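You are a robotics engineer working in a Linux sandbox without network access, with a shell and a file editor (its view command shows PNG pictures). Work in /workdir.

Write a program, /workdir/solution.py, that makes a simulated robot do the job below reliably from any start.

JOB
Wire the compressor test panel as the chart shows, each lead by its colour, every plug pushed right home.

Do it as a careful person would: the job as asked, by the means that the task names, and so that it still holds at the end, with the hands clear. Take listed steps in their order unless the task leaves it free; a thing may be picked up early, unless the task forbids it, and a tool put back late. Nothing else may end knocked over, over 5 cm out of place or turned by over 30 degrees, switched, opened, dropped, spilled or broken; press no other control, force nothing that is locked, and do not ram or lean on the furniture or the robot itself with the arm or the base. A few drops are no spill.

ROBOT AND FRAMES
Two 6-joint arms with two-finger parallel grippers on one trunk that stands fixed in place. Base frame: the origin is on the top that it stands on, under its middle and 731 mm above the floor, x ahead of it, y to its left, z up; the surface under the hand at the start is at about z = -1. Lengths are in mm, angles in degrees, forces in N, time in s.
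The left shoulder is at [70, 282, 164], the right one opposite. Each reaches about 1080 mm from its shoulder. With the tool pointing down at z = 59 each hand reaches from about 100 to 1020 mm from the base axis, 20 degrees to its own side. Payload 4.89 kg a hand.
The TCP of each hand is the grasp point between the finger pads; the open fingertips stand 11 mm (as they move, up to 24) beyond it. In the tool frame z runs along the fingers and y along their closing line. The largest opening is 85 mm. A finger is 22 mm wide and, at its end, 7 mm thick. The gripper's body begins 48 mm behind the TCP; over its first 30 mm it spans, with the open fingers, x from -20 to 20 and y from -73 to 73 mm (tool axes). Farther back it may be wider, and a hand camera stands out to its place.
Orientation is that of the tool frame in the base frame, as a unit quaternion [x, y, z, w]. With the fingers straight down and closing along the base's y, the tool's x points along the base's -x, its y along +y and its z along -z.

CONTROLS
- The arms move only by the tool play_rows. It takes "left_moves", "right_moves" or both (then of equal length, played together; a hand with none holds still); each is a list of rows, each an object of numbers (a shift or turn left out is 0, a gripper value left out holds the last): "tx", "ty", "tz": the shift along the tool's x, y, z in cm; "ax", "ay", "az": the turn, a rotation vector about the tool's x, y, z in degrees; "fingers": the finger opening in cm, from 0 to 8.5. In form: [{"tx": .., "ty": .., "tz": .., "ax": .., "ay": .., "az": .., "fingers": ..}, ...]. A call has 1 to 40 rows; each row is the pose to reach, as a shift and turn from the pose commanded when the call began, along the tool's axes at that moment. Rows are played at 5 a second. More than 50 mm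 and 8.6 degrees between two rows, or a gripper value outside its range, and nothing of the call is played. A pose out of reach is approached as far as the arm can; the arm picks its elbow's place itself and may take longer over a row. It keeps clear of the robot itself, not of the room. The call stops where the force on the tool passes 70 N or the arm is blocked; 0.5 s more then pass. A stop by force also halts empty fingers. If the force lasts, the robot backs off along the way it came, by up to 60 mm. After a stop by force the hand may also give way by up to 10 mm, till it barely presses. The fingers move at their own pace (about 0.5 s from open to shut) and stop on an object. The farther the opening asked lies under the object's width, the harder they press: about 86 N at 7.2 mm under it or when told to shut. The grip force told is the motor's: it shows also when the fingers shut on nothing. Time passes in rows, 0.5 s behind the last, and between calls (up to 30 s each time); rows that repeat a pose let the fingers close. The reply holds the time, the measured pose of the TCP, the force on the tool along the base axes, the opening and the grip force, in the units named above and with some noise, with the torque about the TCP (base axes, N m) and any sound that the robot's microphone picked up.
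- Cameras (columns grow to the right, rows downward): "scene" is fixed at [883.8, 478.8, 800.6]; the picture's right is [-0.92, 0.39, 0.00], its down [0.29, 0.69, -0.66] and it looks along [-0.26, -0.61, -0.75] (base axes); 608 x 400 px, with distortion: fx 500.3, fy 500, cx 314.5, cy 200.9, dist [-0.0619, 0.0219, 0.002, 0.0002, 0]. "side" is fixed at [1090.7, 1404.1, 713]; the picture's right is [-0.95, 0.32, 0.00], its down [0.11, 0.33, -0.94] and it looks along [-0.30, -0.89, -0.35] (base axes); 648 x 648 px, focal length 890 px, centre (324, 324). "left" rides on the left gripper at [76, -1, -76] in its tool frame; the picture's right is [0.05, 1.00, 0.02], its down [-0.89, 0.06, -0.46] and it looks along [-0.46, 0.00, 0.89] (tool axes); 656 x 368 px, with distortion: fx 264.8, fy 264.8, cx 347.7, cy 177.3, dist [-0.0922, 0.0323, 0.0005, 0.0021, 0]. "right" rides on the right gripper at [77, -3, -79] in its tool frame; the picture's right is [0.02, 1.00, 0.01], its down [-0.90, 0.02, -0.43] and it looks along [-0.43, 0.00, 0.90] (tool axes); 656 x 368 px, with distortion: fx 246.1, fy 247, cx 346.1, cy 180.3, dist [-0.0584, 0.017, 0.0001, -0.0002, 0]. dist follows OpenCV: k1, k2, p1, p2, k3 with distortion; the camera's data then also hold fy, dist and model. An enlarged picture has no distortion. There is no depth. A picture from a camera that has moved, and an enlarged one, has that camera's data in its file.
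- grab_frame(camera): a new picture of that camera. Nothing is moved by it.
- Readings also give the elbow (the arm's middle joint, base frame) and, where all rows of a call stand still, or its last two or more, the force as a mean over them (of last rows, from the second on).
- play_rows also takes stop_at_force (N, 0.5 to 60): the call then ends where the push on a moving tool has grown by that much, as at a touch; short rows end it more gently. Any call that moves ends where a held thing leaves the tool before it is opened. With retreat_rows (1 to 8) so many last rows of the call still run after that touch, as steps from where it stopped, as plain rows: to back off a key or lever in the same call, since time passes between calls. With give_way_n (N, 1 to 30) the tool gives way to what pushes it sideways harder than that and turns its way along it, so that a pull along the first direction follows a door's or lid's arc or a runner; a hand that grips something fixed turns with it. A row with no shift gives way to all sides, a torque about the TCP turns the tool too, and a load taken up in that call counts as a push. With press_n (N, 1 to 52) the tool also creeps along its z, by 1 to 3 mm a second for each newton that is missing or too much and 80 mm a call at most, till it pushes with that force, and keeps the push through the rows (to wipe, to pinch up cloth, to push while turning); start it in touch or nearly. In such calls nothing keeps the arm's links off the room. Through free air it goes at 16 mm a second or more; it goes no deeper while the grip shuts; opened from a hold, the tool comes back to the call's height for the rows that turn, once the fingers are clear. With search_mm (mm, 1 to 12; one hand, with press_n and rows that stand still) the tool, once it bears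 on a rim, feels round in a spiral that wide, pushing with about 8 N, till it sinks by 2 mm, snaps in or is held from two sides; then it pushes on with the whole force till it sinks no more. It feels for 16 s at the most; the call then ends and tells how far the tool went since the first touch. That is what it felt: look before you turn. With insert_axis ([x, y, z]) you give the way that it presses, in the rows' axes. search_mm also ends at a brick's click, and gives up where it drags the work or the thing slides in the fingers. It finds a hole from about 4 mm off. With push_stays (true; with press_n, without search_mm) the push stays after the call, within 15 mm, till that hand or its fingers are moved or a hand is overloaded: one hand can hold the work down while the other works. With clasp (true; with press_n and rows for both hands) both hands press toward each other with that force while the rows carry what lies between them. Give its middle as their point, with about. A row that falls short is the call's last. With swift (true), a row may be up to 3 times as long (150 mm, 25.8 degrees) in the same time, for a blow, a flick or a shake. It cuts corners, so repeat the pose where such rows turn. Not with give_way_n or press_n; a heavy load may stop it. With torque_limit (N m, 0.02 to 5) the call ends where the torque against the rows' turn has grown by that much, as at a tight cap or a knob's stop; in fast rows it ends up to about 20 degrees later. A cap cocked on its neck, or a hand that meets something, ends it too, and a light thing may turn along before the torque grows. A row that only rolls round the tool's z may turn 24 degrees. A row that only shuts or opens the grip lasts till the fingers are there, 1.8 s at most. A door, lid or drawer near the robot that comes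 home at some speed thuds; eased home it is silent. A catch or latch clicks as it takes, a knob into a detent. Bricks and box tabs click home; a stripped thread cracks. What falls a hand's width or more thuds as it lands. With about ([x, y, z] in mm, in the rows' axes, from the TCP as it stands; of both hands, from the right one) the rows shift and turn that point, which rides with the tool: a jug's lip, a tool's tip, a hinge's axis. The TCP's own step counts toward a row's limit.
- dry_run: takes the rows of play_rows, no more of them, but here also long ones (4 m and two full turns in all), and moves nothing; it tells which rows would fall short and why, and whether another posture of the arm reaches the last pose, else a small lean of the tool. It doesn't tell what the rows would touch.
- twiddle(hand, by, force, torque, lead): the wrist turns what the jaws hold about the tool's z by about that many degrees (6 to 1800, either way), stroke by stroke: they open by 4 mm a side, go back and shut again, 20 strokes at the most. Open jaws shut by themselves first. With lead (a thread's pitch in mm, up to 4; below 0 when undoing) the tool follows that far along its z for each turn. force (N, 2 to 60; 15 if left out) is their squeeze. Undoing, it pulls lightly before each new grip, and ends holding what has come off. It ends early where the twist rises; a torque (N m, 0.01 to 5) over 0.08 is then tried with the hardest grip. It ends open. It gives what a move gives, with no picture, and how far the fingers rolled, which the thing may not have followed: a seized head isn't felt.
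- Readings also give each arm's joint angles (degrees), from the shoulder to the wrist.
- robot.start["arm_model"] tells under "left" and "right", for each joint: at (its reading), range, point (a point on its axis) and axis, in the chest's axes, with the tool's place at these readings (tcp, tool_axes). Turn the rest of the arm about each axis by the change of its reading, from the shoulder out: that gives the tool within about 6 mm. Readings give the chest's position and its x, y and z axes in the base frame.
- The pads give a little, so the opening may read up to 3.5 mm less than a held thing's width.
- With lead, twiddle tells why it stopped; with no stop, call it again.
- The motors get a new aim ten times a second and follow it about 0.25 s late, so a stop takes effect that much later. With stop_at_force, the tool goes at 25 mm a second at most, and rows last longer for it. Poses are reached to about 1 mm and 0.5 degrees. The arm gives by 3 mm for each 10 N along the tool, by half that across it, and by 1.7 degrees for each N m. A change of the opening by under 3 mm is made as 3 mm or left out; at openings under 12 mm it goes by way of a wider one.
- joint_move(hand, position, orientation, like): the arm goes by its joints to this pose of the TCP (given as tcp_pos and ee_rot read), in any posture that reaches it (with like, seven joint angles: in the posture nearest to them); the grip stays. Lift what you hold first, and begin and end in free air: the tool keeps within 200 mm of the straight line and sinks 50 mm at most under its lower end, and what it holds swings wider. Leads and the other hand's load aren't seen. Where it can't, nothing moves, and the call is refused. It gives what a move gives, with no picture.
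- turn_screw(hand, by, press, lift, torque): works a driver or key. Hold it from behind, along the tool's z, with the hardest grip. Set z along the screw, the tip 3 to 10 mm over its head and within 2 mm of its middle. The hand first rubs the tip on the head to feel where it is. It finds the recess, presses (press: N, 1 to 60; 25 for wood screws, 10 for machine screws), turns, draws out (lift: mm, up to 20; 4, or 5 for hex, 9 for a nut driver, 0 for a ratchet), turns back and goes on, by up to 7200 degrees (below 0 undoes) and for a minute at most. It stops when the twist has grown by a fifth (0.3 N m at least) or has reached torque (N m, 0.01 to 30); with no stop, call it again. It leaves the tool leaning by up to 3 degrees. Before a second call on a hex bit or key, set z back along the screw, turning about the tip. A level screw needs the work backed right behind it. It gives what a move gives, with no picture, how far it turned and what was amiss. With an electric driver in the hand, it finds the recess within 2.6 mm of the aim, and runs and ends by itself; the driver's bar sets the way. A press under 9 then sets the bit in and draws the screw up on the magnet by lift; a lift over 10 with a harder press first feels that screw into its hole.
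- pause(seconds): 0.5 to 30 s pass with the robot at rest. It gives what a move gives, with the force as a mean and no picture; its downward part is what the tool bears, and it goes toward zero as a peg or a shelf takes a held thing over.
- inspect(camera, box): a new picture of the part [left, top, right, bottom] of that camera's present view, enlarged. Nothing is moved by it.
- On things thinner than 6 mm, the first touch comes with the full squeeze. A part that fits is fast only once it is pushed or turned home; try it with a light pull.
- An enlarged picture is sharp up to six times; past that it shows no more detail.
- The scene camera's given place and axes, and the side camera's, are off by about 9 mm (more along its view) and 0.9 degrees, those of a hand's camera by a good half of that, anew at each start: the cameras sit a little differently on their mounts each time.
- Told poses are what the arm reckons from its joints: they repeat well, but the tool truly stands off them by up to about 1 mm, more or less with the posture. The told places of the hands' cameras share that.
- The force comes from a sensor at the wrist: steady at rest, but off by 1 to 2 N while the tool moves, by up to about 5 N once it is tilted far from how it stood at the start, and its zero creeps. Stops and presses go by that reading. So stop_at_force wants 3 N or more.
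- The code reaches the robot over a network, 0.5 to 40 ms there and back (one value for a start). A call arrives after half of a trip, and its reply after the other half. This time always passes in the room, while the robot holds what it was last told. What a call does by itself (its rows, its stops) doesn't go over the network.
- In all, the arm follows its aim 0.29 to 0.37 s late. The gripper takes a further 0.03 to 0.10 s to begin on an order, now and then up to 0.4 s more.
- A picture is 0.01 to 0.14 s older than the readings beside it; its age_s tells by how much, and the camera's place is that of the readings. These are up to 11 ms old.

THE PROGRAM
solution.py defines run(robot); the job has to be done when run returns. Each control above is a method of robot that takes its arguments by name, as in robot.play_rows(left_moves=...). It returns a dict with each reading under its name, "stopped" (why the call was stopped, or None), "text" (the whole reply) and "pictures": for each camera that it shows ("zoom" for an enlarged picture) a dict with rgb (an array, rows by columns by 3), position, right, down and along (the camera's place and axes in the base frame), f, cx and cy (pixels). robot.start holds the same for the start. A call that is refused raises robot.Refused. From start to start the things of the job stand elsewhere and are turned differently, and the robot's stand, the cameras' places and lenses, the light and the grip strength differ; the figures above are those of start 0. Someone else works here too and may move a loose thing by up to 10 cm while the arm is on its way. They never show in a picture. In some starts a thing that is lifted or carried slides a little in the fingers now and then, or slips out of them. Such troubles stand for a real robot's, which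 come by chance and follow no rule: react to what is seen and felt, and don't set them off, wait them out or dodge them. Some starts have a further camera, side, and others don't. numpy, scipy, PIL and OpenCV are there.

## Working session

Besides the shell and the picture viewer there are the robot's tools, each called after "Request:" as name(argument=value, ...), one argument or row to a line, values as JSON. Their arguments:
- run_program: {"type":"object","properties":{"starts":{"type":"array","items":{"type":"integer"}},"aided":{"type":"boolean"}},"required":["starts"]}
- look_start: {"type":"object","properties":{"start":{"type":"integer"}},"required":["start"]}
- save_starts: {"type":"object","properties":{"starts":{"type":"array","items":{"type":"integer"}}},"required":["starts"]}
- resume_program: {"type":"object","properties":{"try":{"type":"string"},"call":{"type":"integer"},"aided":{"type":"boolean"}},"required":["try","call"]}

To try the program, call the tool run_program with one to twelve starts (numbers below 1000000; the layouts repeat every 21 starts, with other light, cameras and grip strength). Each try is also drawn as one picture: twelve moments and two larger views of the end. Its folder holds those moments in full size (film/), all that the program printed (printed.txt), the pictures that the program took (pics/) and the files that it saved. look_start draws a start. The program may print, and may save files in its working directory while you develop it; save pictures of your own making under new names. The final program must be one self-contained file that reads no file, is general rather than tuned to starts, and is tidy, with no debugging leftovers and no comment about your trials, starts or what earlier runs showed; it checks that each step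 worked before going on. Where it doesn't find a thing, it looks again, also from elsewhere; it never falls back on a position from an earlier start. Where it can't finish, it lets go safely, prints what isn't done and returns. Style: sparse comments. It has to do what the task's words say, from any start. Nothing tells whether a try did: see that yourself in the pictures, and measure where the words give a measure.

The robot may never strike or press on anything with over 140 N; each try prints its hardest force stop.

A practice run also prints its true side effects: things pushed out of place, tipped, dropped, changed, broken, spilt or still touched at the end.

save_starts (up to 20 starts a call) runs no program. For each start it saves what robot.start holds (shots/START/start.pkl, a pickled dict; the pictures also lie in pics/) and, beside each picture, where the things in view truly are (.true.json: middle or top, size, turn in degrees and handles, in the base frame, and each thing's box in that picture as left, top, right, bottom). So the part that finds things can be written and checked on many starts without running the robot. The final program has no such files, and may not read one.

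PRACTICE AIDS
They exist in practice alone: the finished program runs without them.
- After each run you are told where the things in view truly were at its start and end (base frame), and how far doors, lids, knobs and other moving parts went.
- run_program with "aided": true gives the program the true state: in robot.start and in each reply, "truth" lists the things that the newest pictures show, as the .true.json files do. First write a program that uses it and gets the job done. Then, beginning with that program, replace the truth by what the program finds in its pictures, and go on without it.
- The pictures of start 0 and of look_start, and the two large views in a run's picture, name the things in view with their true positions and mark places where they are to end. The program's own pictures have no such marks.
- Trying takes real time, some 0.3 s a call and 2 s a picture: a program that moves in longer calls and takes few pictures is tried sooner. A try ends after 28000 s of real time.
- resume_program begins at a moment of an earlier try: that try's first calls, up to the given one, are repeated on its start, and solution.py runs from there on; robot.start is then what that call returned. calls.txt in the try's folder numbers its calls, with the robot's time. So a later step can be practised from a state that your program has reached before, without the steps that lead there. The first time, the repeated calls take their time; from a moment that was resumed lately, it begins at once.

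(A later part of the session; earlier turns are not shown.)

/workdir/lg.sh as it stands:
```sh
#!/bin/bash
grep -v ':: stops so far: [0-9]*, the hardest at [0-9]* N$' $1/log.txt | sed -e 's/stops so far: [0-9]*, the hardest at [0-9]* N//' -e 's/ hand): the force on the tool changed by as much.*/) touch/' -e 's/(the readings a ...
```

```bash
cd /workdir && ls src dev && wc -l src/* && cat build.sh
```

```text
dev:
base0.py
chart0.py
e1.py
edit.py
fake.py
lib.py
main_aided.py
main_dry.py
main_go_on.py
main_hoist.py
main_jam.py
main_look.py
main_outline.py
main_press.py
main_survey.py
main_touch.py
main_touch2.py
main_trunk.py
mk_resume.py
mont.py
ortho.py
reach.py
show.py
survey.py
t_arms.py
t_back.py
t_black.py
t_black2.py
t_board.py
t_cal.py
t_cal2.py
t_col.py
t_col2.py
t_det.py
t_dims.py
t_dry.py
t_dry2.py
t_edge.py
t_flow.py
t_h.py
t_held.py
t_inks.py
t_lanes.py
t_motion.py
t_plan.py
t_plugs.py
t_reach.py
t_seat.py
t_sep.py
t_sep2.py
t_sep3.py
t_sep4.py
t_sep5.py
t_sep6.py
t_sep7.py
t_table.py
t_tint.py
t_top.py
t_touch.py
t_trace.py
t_true_seat.py
t_trunk.py
t_x.py
words0.py

src:
05_debug.txt
10_core.py
20_marks.py
30_arm.py
40_rig.py
50_plugs.py
60_setup.py
70_work.py
75_plan.py
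80_job.py
    17 src/05_debug.txt
   132 src/10_core.py
   189 src/20_marks.py
   130 src/30_arm.py
   259 src/40_rig.py
   316 src/50_plugs.py
   171 src/60_setup.py
   229 src/70_work.py
   115 src/75_plan.py
   568 src/80_job.py
  2126 total
#!/bin/bash
# build.sh dev [extra files] | final
cd /workdir
if [ "$1" = final ]; then cat src/[1-9]*.py | grep -v '#D$' > solution.py
else shift; cat src/[1-9]*.py src/05_debug.txt "$@" > solution.py; fi
python -c "import ast;ast.parse(open('solution.py').read())" && wc -l solution.py
```

```bash
cd /workdir && cat src/30_arm.py && grep -n "linear_sum_assignment" -r src dev | head; grep -n "press_n" src/*.py
```

```text
# ------------------------------------------------------------ arm geometry
# A pose is (x, y, z, yaw, lean about base x, lean about base y).

FINGER_BALLS = np.array([(0, side * y, z, radius) for side in (-1, 1) for y, z, radius in
                         ((7, 12, 15), (9, -8, 16), (20, -30, 21), (43, -62, 24), (12, -70, 30))], float)
HAND_BALLS = np.array([(85, 0, -103, 25), (52, 0, -118, 15), (-42, 0, -103, 26), (0, 0, -120, 43),
                       (0, 0, -155, 43), (0, 0, -190, 43), (0, 0, -228, 45), (0, 0, -262, 45),
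                       *FINGER_BALLS])


def tool_axes(poses):
    zero = np.zeros_like(poses[..., 0])
    lean = turn(np.stack([poses[..., 4], poses[..., 5], zero], -1))
    return lean @ turn(np.stack([zero, zero, poses[..., 3]], -1)) @ DOWN


def pose_of(position, axes):
    pivot = np.cross(-UP, axes[..., 2])
    lean = unit(pivot) * np.degrees(np.arctan2(norm(pivot), -axes[..., 2, 2]))[..., None]
    spin = turn(-lean) @ axes @ DOWN
    yaw = np.degrees(np.arctan2(spin[..., 1, :1], spin[..., 0, :1]))
    return np.concatenate([position, yaw, lean[..., :2]], -1)


class Arm:
    """Where the links are for given tool poses, elbow up and wrist forward."""

    def __init__(self, hand, start):
        model = start["arm_model"][hand]
        points = np.array(model["point"], float)
        self.side = SIDE[hand]
        inward = -self.side * np.array(model["axis"][1])
        offsets = (points - points[0]) @ inward
        flat = points - offsets[:, None] * inward
        self.base = points[0] + start["chest position"]
        self.shoulder_in, self.forearm_in, self.wrist_in = offsets[[1, 3, 5]]
        self.upper, self.fore = norm(flat[3] - flat[1]), norm(flat[4] - flat[3])
        self.link, self.tool = np.abs(np.array(model["axis"][5:7]) @ (model["tcp"] - points[5]))

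    def posture(self, poses):
        """Ball centres and radii, whether each pose is in reach, and the wrist's roll."""
        axes = tool_axes(poses)
        pointing = axes[:, :, 2]
        wrist = poses[:, :3] - self.tool * pointing
        out = wrist - self.base
        radius = np.maximum(norm(out[:, :2]), self.wrist_in + 1)
        heading = np.arctan2(out[:, 1], out[:, 0]) + self.side * np.arcsin(self.wrist_in / radius)
        ahead = np.stack([np.cos(heading), np.sin(heading), 0 * heading], 1)
        leftward = np.cross(UP, ahead)
        inward = -self.side * leftward
        hinge = np.cross(pointing, leftward)
        second = wrist - self.link * unit(hinge)
        first = second - (self.wrist_in - self.forearm_in) * inward
        run, rise = np.sum((first - self.base) * ahead, 1), first[:, 2] - self.base[2]
        span = np.hypot(run, rise)
        bend = (self.upper ** 2 + span ** 2 - self.fore ** 2) / (2 * self.upper * span)
        raised = np.arctan2(rise, run) + np.arccos(np.clip(bend, -1, 1))
        upper = self.upper * (np.cos(raised)[:, None] * ahead + np.sin(raised)[:, None] * UP)
        shoulder = self.base + self.shoulder_in * inward
        elbow = self.base + upper + self.forearm_in * inward
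        top, cap = shoulder + upper, 20 * inward
        collar, cuff = 80 * unit(upper), 80 * unit(first - elbow)
        links = [(self.base + 0 * cap, shoulder + cap, 4, 64, 64), (shoulder, shoulder + collar, 3, 62, 63),
                 (shoulder + 1.5 * collar, top - 1.5 * collar, 8, 47, 47), (top - collar, top, 3, 63, 63),
                 (elbow, top + cap, 4, 66, 66), (elbow + cuff / 2, elbow + cuff, 2, 62, 60),
                 (elbow + 1.5 * cuff - cap / 2, first + cuff / 6 - cap / 4, 9, 60, 63), (first, second, 5, 44, 44),
                 (second - 20 * unit(hinge), wrist, 5, 44, 44), (wrist - 20 * pointing, wrist, 1, 45, 45)]
        # The housings at the upper arm's ends are square.
        front, half = 49 * np.cross(leftward, unit(upper)), 49 * inward
        low, high = shoulder + 1.15 * collar + front, top - 1.15 * collar + front
        links += [(low - half, low + half, 6, 15, 15), (low - half - collar / 2, low + half - collar / 2, 5, 17, 17),
                  (high - half, high + half, 5, 16, 16), (high - half + collar / 4, top + front - half, 4, 16, 16)]
        balls = [a[:, None] + np.linspace(0, 1, n)[:, None] * (b - a)[:, None] for a, b, n, *_ in links]
        balls.append(poses[:, None, :3] + np.einsum("nij,kj->nki", axes, HAND_BALLS[:, :3]))
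        radii = np.concatenate([np.linspace(a, b, n) for *_, n, a, b in links] + [HAND_BALLS[:, 3]])
        sideways = axes[:, :, 1]
        roll = np.degrees(np.arctan2(-np.sum(sideways * hinge, 1), np.sum(sideways * leftward, 1)))
        reachable = ((span > 170) & (span < self.upper + self.fore - 16) & (norm(hinge) > 0.5)
                     & (radius > self.wrist_in + 90) & (raised < np.radians(140)))
        return np.concatenate(balls, 1), radii, reachable, roll


def finger_outline(opening):
    """Points on the fingers and their links, in the tool's frame."""
    heights, points = (0, 6, 12, 40, 47, 84, 97), []
    halves = np.r_[opening / 2 + np.array([7, 7, 14, 14, 30.5]), opening / 7 + np.array([61, 62])]
    for height in np.linspace(0, 97, 21):
        half = np.interp(height, heights, halves)
        for y in np.linspace(-half, half, 5):
            x = 11 if height < 40 else 17.5 if height > 62 and abs(y) < 26 else 13.5
            points += [(x, y, FINGERTIP - height), (-x, y, FINGERTIP - height)]
    return np.array(points)


def finger_soles(opening):
    """Points on the sides of the fingers that meet things on the way down, tips first."""
    profile = ((0.5, 0), (2.7, 0), (4.9, 0), (7, 0), (9.5, 8), (12, 10), (14, 12),
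               (4, 25), (14, 25), (4, 40), (14, 40), (21, 44), (29, 47))
    return np.array([(x, side * (opening / 2 + y), FINGERTIP - height) for y, height in profile
                     for x in np.linspace(-11, 11, 7) for side in (-1, 1)])


def box_distance(points, low, high):
    return norm(np.maximum(np.maximum(np.subtract(low, points), points - np.array(high)), 0))


def panel_distance(points, panel):
    drawn = panel.local(points) / panel.scale
    return panel.scale * np.min([box_distance(drawn, (-depth, y - half, -60), (0, y + half, PANEL_TOP))
                                 for y, half, depth in zip(BLOCK_Y, BLOCK_HALF, BLOCK_DEPTH)], 0)


def bin_distance(points, board):
    """Distance from the ground to the right of the board, where a bin stands."""
    return box_distance(board.local(points), (-225, -620, -20), (-50, -350, 110))


def mast_distance(points):
    """Distance from the leaning mast that stands between the arms."""
    return np.min([box_distance((points - [3, 0, 80]) @ rot("y", -13), (-40, -18, -80), (16, 18, 550)),
                   box_distance(points, (-100, -70, 0), (45, 70, 85)),
                   box_distance(points, (-150, 0, 100), (-55, 130, 260))], 0)


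def chart_distance(points, chart):
    sheet = chart.local(points) @ np.stack([CHART_DOWN, ACROSS, np.cross(CHART_DOWN, ACROSS)], 1)
    size = np.array([CHART_LENGTH, CHART_HALF, 0]) * chart.scale
    return box_distance(sheet, (0, -size[1], -4), size)
src/10_core.py:12:from scipy.optimize import least_squares, linear_sum_assignment
src/40_rig.py:142:                self.track(hand, poses[first:first + chunk][-1], stopped or "press_n" in options)
```

```bash
cd /workdir && cat src/40_rig.py src/10_core.py
```

```text
# ----------------------------------------------------------------- motion

def stepped(start, waypoints, stride=45.0, spin=7.5):
    """Poses, or pairs of them, from start through the waypoints, no more than a row apart."""
    poses = []
    for a, b in zip([start, *waypoints], waypoints):
        size = max(norm((b - a)[..., :3]).max() / stride, norm((b - a)[..., 3:]).max() / spin)
        for count in itertools.count(max(1, int(np.ceil(size)))):
            leg = np.linspace(a, b, count + 1)
            axes = tool_axes(leg)
            if np.sum(axes[1:] * axes[:-1], (-1, -2)).min() > 1 + 2 * np.cos(np.radians(8.3)):
                break
        poses.append(leg[1:])
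    return np.concatenate(poses)


def padded(poses, total):
    return np.asarray(poses)[np.minimum(np.arange(total), len(poses) - 1)]


def steadied(start, rows):
    """The rows averaged over one swing of a hanging lead, so that it doesn't begin to swing."""
    weights = (0.7, 1, 1, 1, 1, 0.7)
    rows = padded([start] * 5 + list(rows), len(rows) + 10)
    return np.array([np.average(rows[k:k + 6], 0, weights) for k in range(len(rows) - 5)])


def crowding(gap, least):
    return np.where(gap > least, np.maximum(40 - gap, 0) ** 2 / 10 + np.maximum(14 - gap, 0) ** 2, np.inf)


class Rig:
    """The robot, its cameras and the things that its arms must keep off."""

    def __init__(self, robot):
        self.robot, self.state = robot, robot.start
        self.arms = {hand: Arm(hand, robot.start) for hand in HANDS}
        self.fix = {camera: np.zeros(6) for camera in robot.start["pictures"]}
        self.first = {camera: Picture(data, camera, self.fix[camera])
                      for camera, data in robot.start["pictures"].items()}
        self.fixed_cameras = [camera for camera in self.first if camera not in HANDS]
        self.aim = {hand: self.measured(hand) for hand in HANDS}
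        self.mount = {}
        for hand in HANDS:
            axes, picture = tool_axes(self.aim[hand]), self.first[hand]
            self.mount[hand] = ((picture.told_eye - self.aim[hand][:3]) @ axes, axes.T @ picture.told_axes)
        self.panel = self.chart = self.board = None
        self.sounds, self.cramped = [], False
        _RIG[0] = self  #D

    def unwound(self, hand, poses):
        """The poses with their yaw counted the way the wrist can turn."""
        result = np.array(poses, float).reshape(-1, 6)
        roll = self.arms[hand].posture(result)[3]
        result[:, 3] = roll + wrap(result[:, 3] - roll)
        return result.reshape(np.shape(poses))

    def measured(self, hand):
        axes = Rotation.from_quat(self.state[hand + "_ee_rot"]).as_matrix()
        return self.unwound(hand, pose_of(self.state[hand + "_tcp_pos"], axes))

    def force(self, hand):
        return np.array(self.state[hand + "_ft_force"], float)

    def opening(self, hand):
        return self.state[hand + "_gripper_width"]

    def place_work(self, panel):
        """Note where the panel stands at first, and with it the board under it."""
        self.panel = panel
        self.board = Frame(panel.at([BOARD_MIDDLE, 0, PANEL_FOOT * panel.scale]), panel.yaw)

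    def off_board(self, points):
        """How far outside the board's rim the points are, seen from above."""
        return (np.abs(self.board.local(points)[..., :2]) - BOARD_HALF).max(-1)

    def ground(self, points, margin=0):
        """Height of the board, or of the table beside it, under the points."""
        return self.board.origin[2] - BOARD_THICKNESS * (self.off_board(points) > margin)

    def margins(self, hand, poses):
        """Clearance of the arm from the things round it, and a mark far below 0 where it is out of reach."""
        balls, radii, reachable, roll = self.arms[hand].posture(np.atleast_2d(poses))
        gap = np.minimum(chart_distance(balls, self.chart), mast_distance(balls)) - radii
        height = balls[..., 2] - self.panel.drawn(UP * PANEL_FOOT)[2]
        near = 4 * (np.min([panel_distance(balls, self.panel), bin_distance(balls, self.board), height], 0) - radii)
        near[:, -len(FINGER_BALLS):] = np.inf
        return np.minimum(gap, near).min(1), np.where(reachable & (np.abs(roll) < 170), 500.0, -500.0)

    def room(self, hand, poses):
        return np.minimum(*self.margins(hand, poses))

    def apart(self, hand, poses, other_poses):
        """Clearance between the arms, pose by pose."""
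        a, ra = self.arms[hand].posture(np.atleast_2d(poses))[:2]
        b, rb = self.arms[OTHER[hand]].posture(np.atleast_2d(other_poses))[:2]
        squared = (np.sum(a * a, 2)[:, :, None] + np.sum(b * b, 2)[:, None]
                   - 2 * a @ b.transpose(0, 2, 1))
        return (np.sqrt(np.maximum(squared, 0)) - ra[:, None] - rb).min((1, 2))

    def choose(self, hand, poses, costs, others=(), least=6.0, least_apart=12.0, bound=np.inf, rise=0):
        """Index and cost of the cheapest pose with room, also to rise; the index is None if none is under bound."""
        poses, best = np.array(poses), (None, bound)
        for batch in np.array_split(np.argsort(costs), len(poses) // 150 + 1):
            if costs[batch[0]] >= best[1]:
                break
            room = np.min([self.room(hand, raised(poses[batch], height)) for height in {0, rise}], 0)
            totals = costs[batch] + crowding(room, least)
            for other in others:
                batch, totals = batch[totals < best[1]], totals[totals < best[1]]
                if len(batch):
                    totals += crowding(self.apart(hand, poses[batch], other), least_apart)
            if np.any(totals < best[1]):
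                best = (batch[totals.argmin()], totals.min())
        return best

    def play(self, rows, fingers=None, **options):
        """Play one pose a row for each hand; returns why it stopped, or None."""
        count = max(len(poses) for poses in rows.values())
        rows = {hand: padded(poses, count) for hand, poses in rows.items()}
        swing = max(norm(poses[:, 3:] - self.aim[hand][3:]).max() for hand, poses in rows.items())
        chunk = 40 if swing < 150 else 20
        for first in range(0, count, chunk):
            moves = {}
            for hand, poses in rows.items():
                part, axes = poses[first:first + chunk], tool_axes(self.aim[hand])
                values = np.c_[(part[:, :3] - self.aim[hand][:3]) @ axes / 10,
                               rotvec(axes.T @ tool_axes(part))]
                if hand in (fingers or {}):
                    values = np.c_[values, np.broadcast_to(fingers[hand], count)[first:first + chunk] / 10]
                moves[hand + "_moves"] = [dict(zip(("tx", "ty", "tz", "ax", "ay", "az", "fingers"), row))
                                          for row in values.round(4).tolist()]
            self.state = self.robot.play_rows(**moves, **options)
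            self.sounds += [line for line in self.state["text"].splitlines() if line.startswith("heard")]
            self.cramped |= any(words in self.state["text"] for words in ("the other arm", "leant on"))
            stopped = self.state["stopped"]
            odd = [l for l in self.state["text"].splitlines() if not l.startswith(('time', 'left_', 'right_', 'chest', 'left joints', 'right joints', 'truth', 'stops so far'))]  #D
            if odd: log('  ::', *[l[:260] for l in odd])  #D
            for hand, poses in rows.items():
                self.track(hand, poses[first:first + chunk][-1], stopped or "press_n" in options)
            if stopped:
                return stopped
        return None

    def track(self, hand, asked, cut_short):
        measured = self.measured(hand)
        off = measured - asked
        strayed = norm(self.force(hand)) < 3.5 and (norm(off[:3]) > 1.5 or norm(off[3:]) > 0.9)
        self.aim[hand] = measured if cut_short or strayed else asked

    def settle(self, hand):
        """Count further moves from where the hand has come to rest in free air."""
        self.aim[hand] = self.measured(hand)

    def move(self, hand, *waypoints, fingers=None, stride=45.0, rest=0, **options):
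        """Move one hand straight through the waypoints."""
        poses = stepped(self.aim[hand], self.unwound(hand, waypoints), stride)
        return self.play({hand: padded(poses, len(poses) + rest)},
                         None if fingers is None else {hand: fingers}, **options)

    def slide(self, ways, stride):
        """Move both hands straight through their waypoints, in step."""
        start = np.array([self.aim[hand] for hand in HANDS])
        goals = np.stack([self.unwound(hand, ways[hand]) for hand in HANDS], 1)
        return self.play(dict(zip(HANDS, stepped(start, goals, stride).swapaxes(0, 1))))

    def clearances(self, pairs):
        left, right = pairs[:, 0], pairs[:, 1]
        return np.min([*self.margins("left", left), *self.margins("right", right), self.apart("left", left, right)], 1)

    def find_way(self, start, goal, freedom):
        """Pairs of poses that lead both arms from start to goal, searched from both ends."""
        needed = np.minimum([15, 0, 15, 0, 20], self.clearances(np.array([start, goal])) - 3)

        def free(a, b):
            return np.all(self.clearances(stepped(a, [b], 30)) >= needed)

        if free(start, goal):
            return [goal]
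        trees, random = ([[start]], [[goal]]), np.random.default_rng(0)
        aside = np.array([(380, SIDE[hand] * 560, self.panel.origin[2] + 325, 0, 0, 0) for hand in HANDS])
        for attempt in range(2000):
            own, others = trees[attempt % 2], trees[1 - attempt % 2]
            path = own[int(len(own) * random.random() ** 3)]
            step = random.normal(size=(2, 6)) * [60, 60, 50, 25, 12, 12] * freedom * min(0.5 + attempt / 100, 1.3)
            pull = (aside - path[-1]) * freedom ** 2 if attempt > 60 and attempt % 3 == 0 else others[0][0] - path[-1]
            via = path[-1] + step + pull * random.random((2, 6)) ** 2
            via[:, 2] = np.maximum(via[:, 2], np.minimum(start[:, 2], goal[:, 2]) + 20 * freedom[:, 0])
            via = np.where(random.random((2, 1)) < 0.25, path[-1], via)
            if free(path[-1], via):
                own.append(path + [via])
                nearest = min(others, key=lambda other: norm(other[-1] - via).sum())
                for other in (others[0], nearest):
                    if free(via, other[-1]):
                        if attempt > 100: log('  attempts', attempt)  #D
                        return (own[-1] + other[::-1])[::-1 if attempt % 2 else 1][1:]
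        raise Failed("no free way for the arms")

    def travel(self, ways, fingers=None, rest=1, carrying=None, steady=False, **options):
        """Move the hands through free air, from waypoint to waypoint together."""
        count = max(len(way) for way in ways.values())
        goals = np.stack([padded(self.unwound(hand, ways.get(hand, [self.aim[hand]])), count)
                          for hand in HANDS], 1)
        freedom = np.array([[0.3 if hand == carrying else 1.0] for hand in HANDS])
        way = [np.array([self.aim[hand] for hand in HANDS])]
        for goal in goals:
            way += self.find_way(way[-1], goal, freedom)
        rows = stepped(way[0], way[1:])
        if steady:
            rows = steadied(way[0], rows)
        if len(way) > count + 1 or self.clearances(rows).min() < 3: log('  way', len(way) - 1 - count, len(rows), self.clearances(rows))  #D
        return self.play(dict(zip(HANDS, padded(rows, len(rows) + rest).swapaxes(0, 1))), fingers, **options)

    def camera_poses(self, hand, eyes, targets, yaws):
        """Tool poses that put the hand's camera at eyes, with targets seen above the fingers."""
        offset, mount = self.mount[hand]
        level = turn(np.outer(yaws, UP)) @ DOWN
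        sight, wanted = level @ mount @ unit(np.array([0, -0.15, 1.0])), unit(targets - eyes)
        angles = np.degrees(np.arccos(np.clip(np.sum(sight * wanted, 1), -1, 1)))
        axes = turn(unit(np.cross(sight, wanted)) * angles[:, None]) @ level
        return pose_of(eyes - axes @ offset, axes)

    def shoot(self, camera, points=None):
        """A new picture, enlarged to the points if they are given and in view."""
        box = None if points is None else self.box_round(camera, np.array(points))
        reply = self.robot.inspect(camera=camera, box=box) if box else self.robot.grab_frame(camera=camera)
        picture = Picture(reply["pictures"]["zoom" if box else camera], camera, self.fix[camera])
        picture.truth = reply.get('truth')  #D
        if camera in HANDS:
            self.mask_fingers(picture)
        return picture

    def box_round(self, camera, points):
        lens = self.first[camera]
        eye, axes = lens.told_eye, lens.told_axes
        if camera in HANDS:
            pose = self.measured(camera)
            offset, mount = self.mount[camera]
            axes = tool_axes(pose) @ mount
            eye = pose[:3] + tool_axes(pose) @ offset + axes @ self.fix[camera][:3]
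        pixels = np.clip(lens.lens((points - eye) @ axes), 0, lens.size)
        low, high = pixels.min(0), pixels.max(0)
        if np.any(high - low < 4):
            return None
        half = lens.size * np.clip(np.max((high - low) / lens.size), 1 / 6, 1) / 2
        middle = np.clip((low + high) / 2, half, lens.size - half)
        return [int(v) for v in (*(middle - half), *(middle + half))]

    def mask_fingers(self, picture):
        pose, inner = self.measured(picture.camera), self.opening(picture.camera) / 2 - 4
        tip = FINGERTIP + 4 - 13 * (self.opening(picture.camera) / 85) ** 3
        for side in (-1, 1):
            for outline in ([(inner, tip), (inner + 24, tip), (inner + 24, -20), (inner, -20)],
                            [(inner - 5, -8), (inner + 30, -8), (85, -50), (0, -50)]):
                corners = np.array([(x, side * y, z) for x in (-17, 17) for y, z in outline])
                pixels = picture.project(pose[:3] + corners @ tool_axes(pose).T)
                cv2.fillConvexPoly(picture.usable, cv2.convexHull(pixels.astype(np.int32)), 0)
"""Wire the compressor test panel as its chart shows.

One hand backs the loose panel from behind while the other pushes each plug home.
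Lengths are in mm and angles in degrees. Drawings of the panel and the plugs
are in their own units; the scale is measured.
"""
import itertools
from collections import Counter, namedtuple

import cv2
import numpy as np
from scipy.optimize import least_squares, linear_sum_assignment
from scipy.spatial.transform import Rotation

HANDS = ("left", "right")
OTHER = {"left": "right", "right": "left"}
SIDE = {"left": 1, "right": -1}
COLOURS = ("black", "red", "yellow", "blue", "white")
UP = np.array([0.0, 0.0, 1.0])
DOWN = np.diag([-1.0, 1.0, -1.0])
FINGERTIP = 24.0


class Failed(Exception):
    pass


# ---------------------------------------------------------------- geometry

def rot(axis, angle):
    return Rotation.from_euler(axis, angle, degrees=True).as_matrix()


def turn(vector):
    matrices = Rotation.from_rotvec(np.reshape(vector, (-1, 3)), degrees=True).as_matrix()
    return matrices.reshape(*np.shape(vector), 3)


def rotvec(matrix):
    return Rotation.from_matrix(matrix).as_rotvec(degrees=True)


def norm(v):
    return np.linalg.norm(v, axis=-1)


def unit(v):
    return v / np.maximum(norm(v), 1e-9)[..., None]


def wrap(angle):
    return (angle + 180) % 360 - 180


def blur(image, sigma):
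    return cv2.GaussianBlur(image, (0, 0), sigma)


class Frame:
    """Place, heading and scale of a thing that stands level."""

    def __init__(self, origin, yaw, scale=1.0):
        self.origin = np.array(origin, float)
        self.yaw, self.scale = float(yaw), float(scale)
        c, s = np.cos(np.radians(yaw)), np.sin(np.radians(yaw))
        self.axes = np.array([[c, -s, 0], [s, c, 0], [0, 0, 1]])

    def at(self, mm):
        return self.origin + np.asarray(mm, float) @ self.axes.T

    def drawn(self, units):
        return self.at(np.asarray(units, float) * self.scale)

    def local(self, points):
        return (points - self.origin) @ self.axes

    def vector(self):
        return np.r_[self.origin, self.yaw, self.scale]

    @staticmethod
    def of(vector):
        return Frame(vector[:3], vector[3], vector[4])


class Picture:
    """A picture and its camera; fix is the mount's error, refined in place."""

    def __init__(self, data, camera, fix):
        self.camera, self.fix = camera, fix
        self.rgb = np.asarray(data["rgb"]).astype(np.float32)
        self.told_eye = np.array(data["position"], float)
        axes = np.stack([data["right"], data["down"], data["along"]], 1)
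        self.told_axes = Rotation.from_matrix(axes).as_matrix()
        self.focal = np.array([data["f"], data.get("fy", data["f"])])
        self.centre = np.array([data["cx"], data["cy"]])
        self.dist = data.get("dist")
        self.size = np.array(self.rgb.shape[1::-1])
        self.usable = np.ones(self.rgb.shape[:2], np.uint8)

    def pose(self, fix=None):
        fix = self.fix if fix is None else fix
        return (self.told_eye + self.told_axes @ fix[:3],
                self.told_axes @ cv2.Rodrigues(np.radians(fix[3:]))[0])

    def lens(self, q):
        depth = np.maximum(q[..., 2], 1.0)
        x, y = q[..., 0] / depth, q[..., 1] / depth
        if self.dist is not None:
            k1, k2, p1, p2 = (float(k) for k in self.dist[:4])
            x, y = np.clip(x, -3, 3), np.clip(y, -3, 3)
            r = x * x + y * y
            gain = 1 + k1 * r + k2 * r * r
            x, y = (x * gain + 2 * p1 * x * y + p2 * (r + 2 * x * x),
                    y * gain + 2 * p2 * x * y + p1 * (r + 2 * y * y))
        return np.stack([x, y], -1) * self.focal + self.centre

    def project(self, points, fix=None):
        eye, axes = self.pose(fix)
        return self.lens((points - eye) @ axes)

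    def sample(self, points, image=None):
        """Values at a grid of points, and where they are in view."""
        where = self.project(points).astype(np.float32)
        values = cv2.remap(self.rgb if image is None else image, where, None,
                           cv2.INTER_LINEAR, borderMode=cv2.BORDER_REPLICATE)
        return values, cv2.remap(self.usable, where, None, cv2.INTER_NEAREST) > 0


def grid(centre, across, down, columns, rows):
    u = np.arange(columns) - (columns - 1) / 2
    v = np.arange(rows) - (rows - 1) / 2
    return centre + u[None, :, None] * across + v[:, None, None] * down
```

```bash
cd /workdir && ls runs/043_start141 | head -80; ./lg.sh runs/043_start141 220 | sed -n '1,200p' | awk '$1>=255 && $1<=290' | head -50; grep -n -i "leant" runs/043_start141/*.txt | cut -c1-400 | head
```

```text
calls.txt
d001_setup.pkl
d002_survey.pkl
d003_hover.pkl
d004_survey.pkl
d005_hover.pkl
d006_survey.pkl
d007_hover.pkl
d008_held.pkl
d009_survey.pkl
d010_hover.pkl
d011_held.pkl
d012_survey.pkl
d013_hover.pkl
d014_held.pkl
d015_held.pkl
d016_survey.pkl
d017_hover.pkl
d018_held.pkl
d019_survey.pkl
d020_hover.pkl
d021_held.pkl
d022_survey.pkl
d023_hover.pkl
d024_held.pkl
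d025_survey.pkl
d026_hover.pkl
d027_held.pkl
d028_survey.pkl
d029_hover.pkl
d030_held.pkl
d031_survey.pkl
d032_hover.pkl
d033_held.pkl
d034_survey.pkl
d035_hover.pkl
d036_held.pkl
d037_survey.pkl
d038_hover.pkl
d039_held.pkl
d040_survey.pkl
film
film.png
log.txt
pics
printed.txt
solution.py
266.7 back [-1.33 -0.45 -0.11] [-3.51 0.5 1.5 ] [-38 -32 -11]
266.7 held 0.8 [0.06 0. 0.04] 3.0 [-8 0 0]
266.7 local 3 [-1.26 2.37 0. -0.05 0. ]
268.1 :: the left upper arm leant on something, up to 21 N
269.8 :: the left upper arm leant on something, up to 11 N
269.8 push 0 [2.5 0. 0. ] 5.65 [ 5.43 -0.2 2.42] [ 7.99 -4.18 3.5 ] [-5.53 0.5 2.8 ] 94.4
270.9 pull [-0.49 -1.49 1.1 ]
271.9 :: the left upper arm leant on something, up to 32 N hardest press of base, trunk or arm so far: 32 N
271.9 chart 5 [ 1.56 -0.53 -0. 0. -0. ]
273.5 :: the left upper arm leant on something, up to 32 N hardest press of base, trunk or arm so far: 32 N
273.5 way 1 16 [ 6.82 500. 35.92 500. -7. ]
278.7 :: hardest press of base, trunk or arm so far: 32 N
281.4 :: hardest press of base, trunk or arm so far: 32 N
281.4 back [-0.05 -0.18 -0.23] [0.3 0.04 1.5 ] [ 51 -51 -8]
281.4 held 0.8 [-0.01 0. -0.03] -0.3 [-8 -9 4]
281.4 local 3 [-1.13 2.66 0. 0.03 0. ]
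282.8 :: hardest press of base, trunk or arm so far: 32 N
284.5 :: hardest press of base, trunk or arm so far: 32 N
284.5 push 0 [2.5 0. 0. ] 8.39 [8.34 1.16 2.06] [11.72 -2.02 1. ] [-4.33 -0.13 2.1 ] 93.8
285.6 :: hardest press of base, trunk or arm so far: 32 N
285.6 push 1 [-1.5 -0.61 -0.5 ] 3.98 [ 3.8 -0.02 4.22] [10.18 0.18 5.3 ] [-20.03 0.8 5.5 ] 94.0
286.6 :: heard: snap hardest press of base, trunk or arm so far: 32 N
286.6 push 2 [-5.5 -0.55 0.29] -0.28 [-0.52 0.1 4.21] [11.28 -3.19 5.2 ] [-24.72 0.41 6. ] 93.6
288.5 :: hardest press of base, trunk or arm so far: 32 N
289.8 :: hardest press of base, trunk or arm so far: 32 N
runs/043_start141/log.txt:55:268.1 846   :: the left upper arm leant on something, up to 21 N
runs/043_start141/log.txt:56:269.8 854   :: the left upper arm leant on something, up to 11 N
runs/043_start141/log.txt:59:271.9 865   :: the left upper arm leant on something, up to 32 N hardest press of base, trunk or arm so far: 32 N
runs/043_start141/log.txt:61:273.5 873   :: the left upper arm leant on something, up to 32 N hardest press of base, trunk or arm so far: 32 N
```

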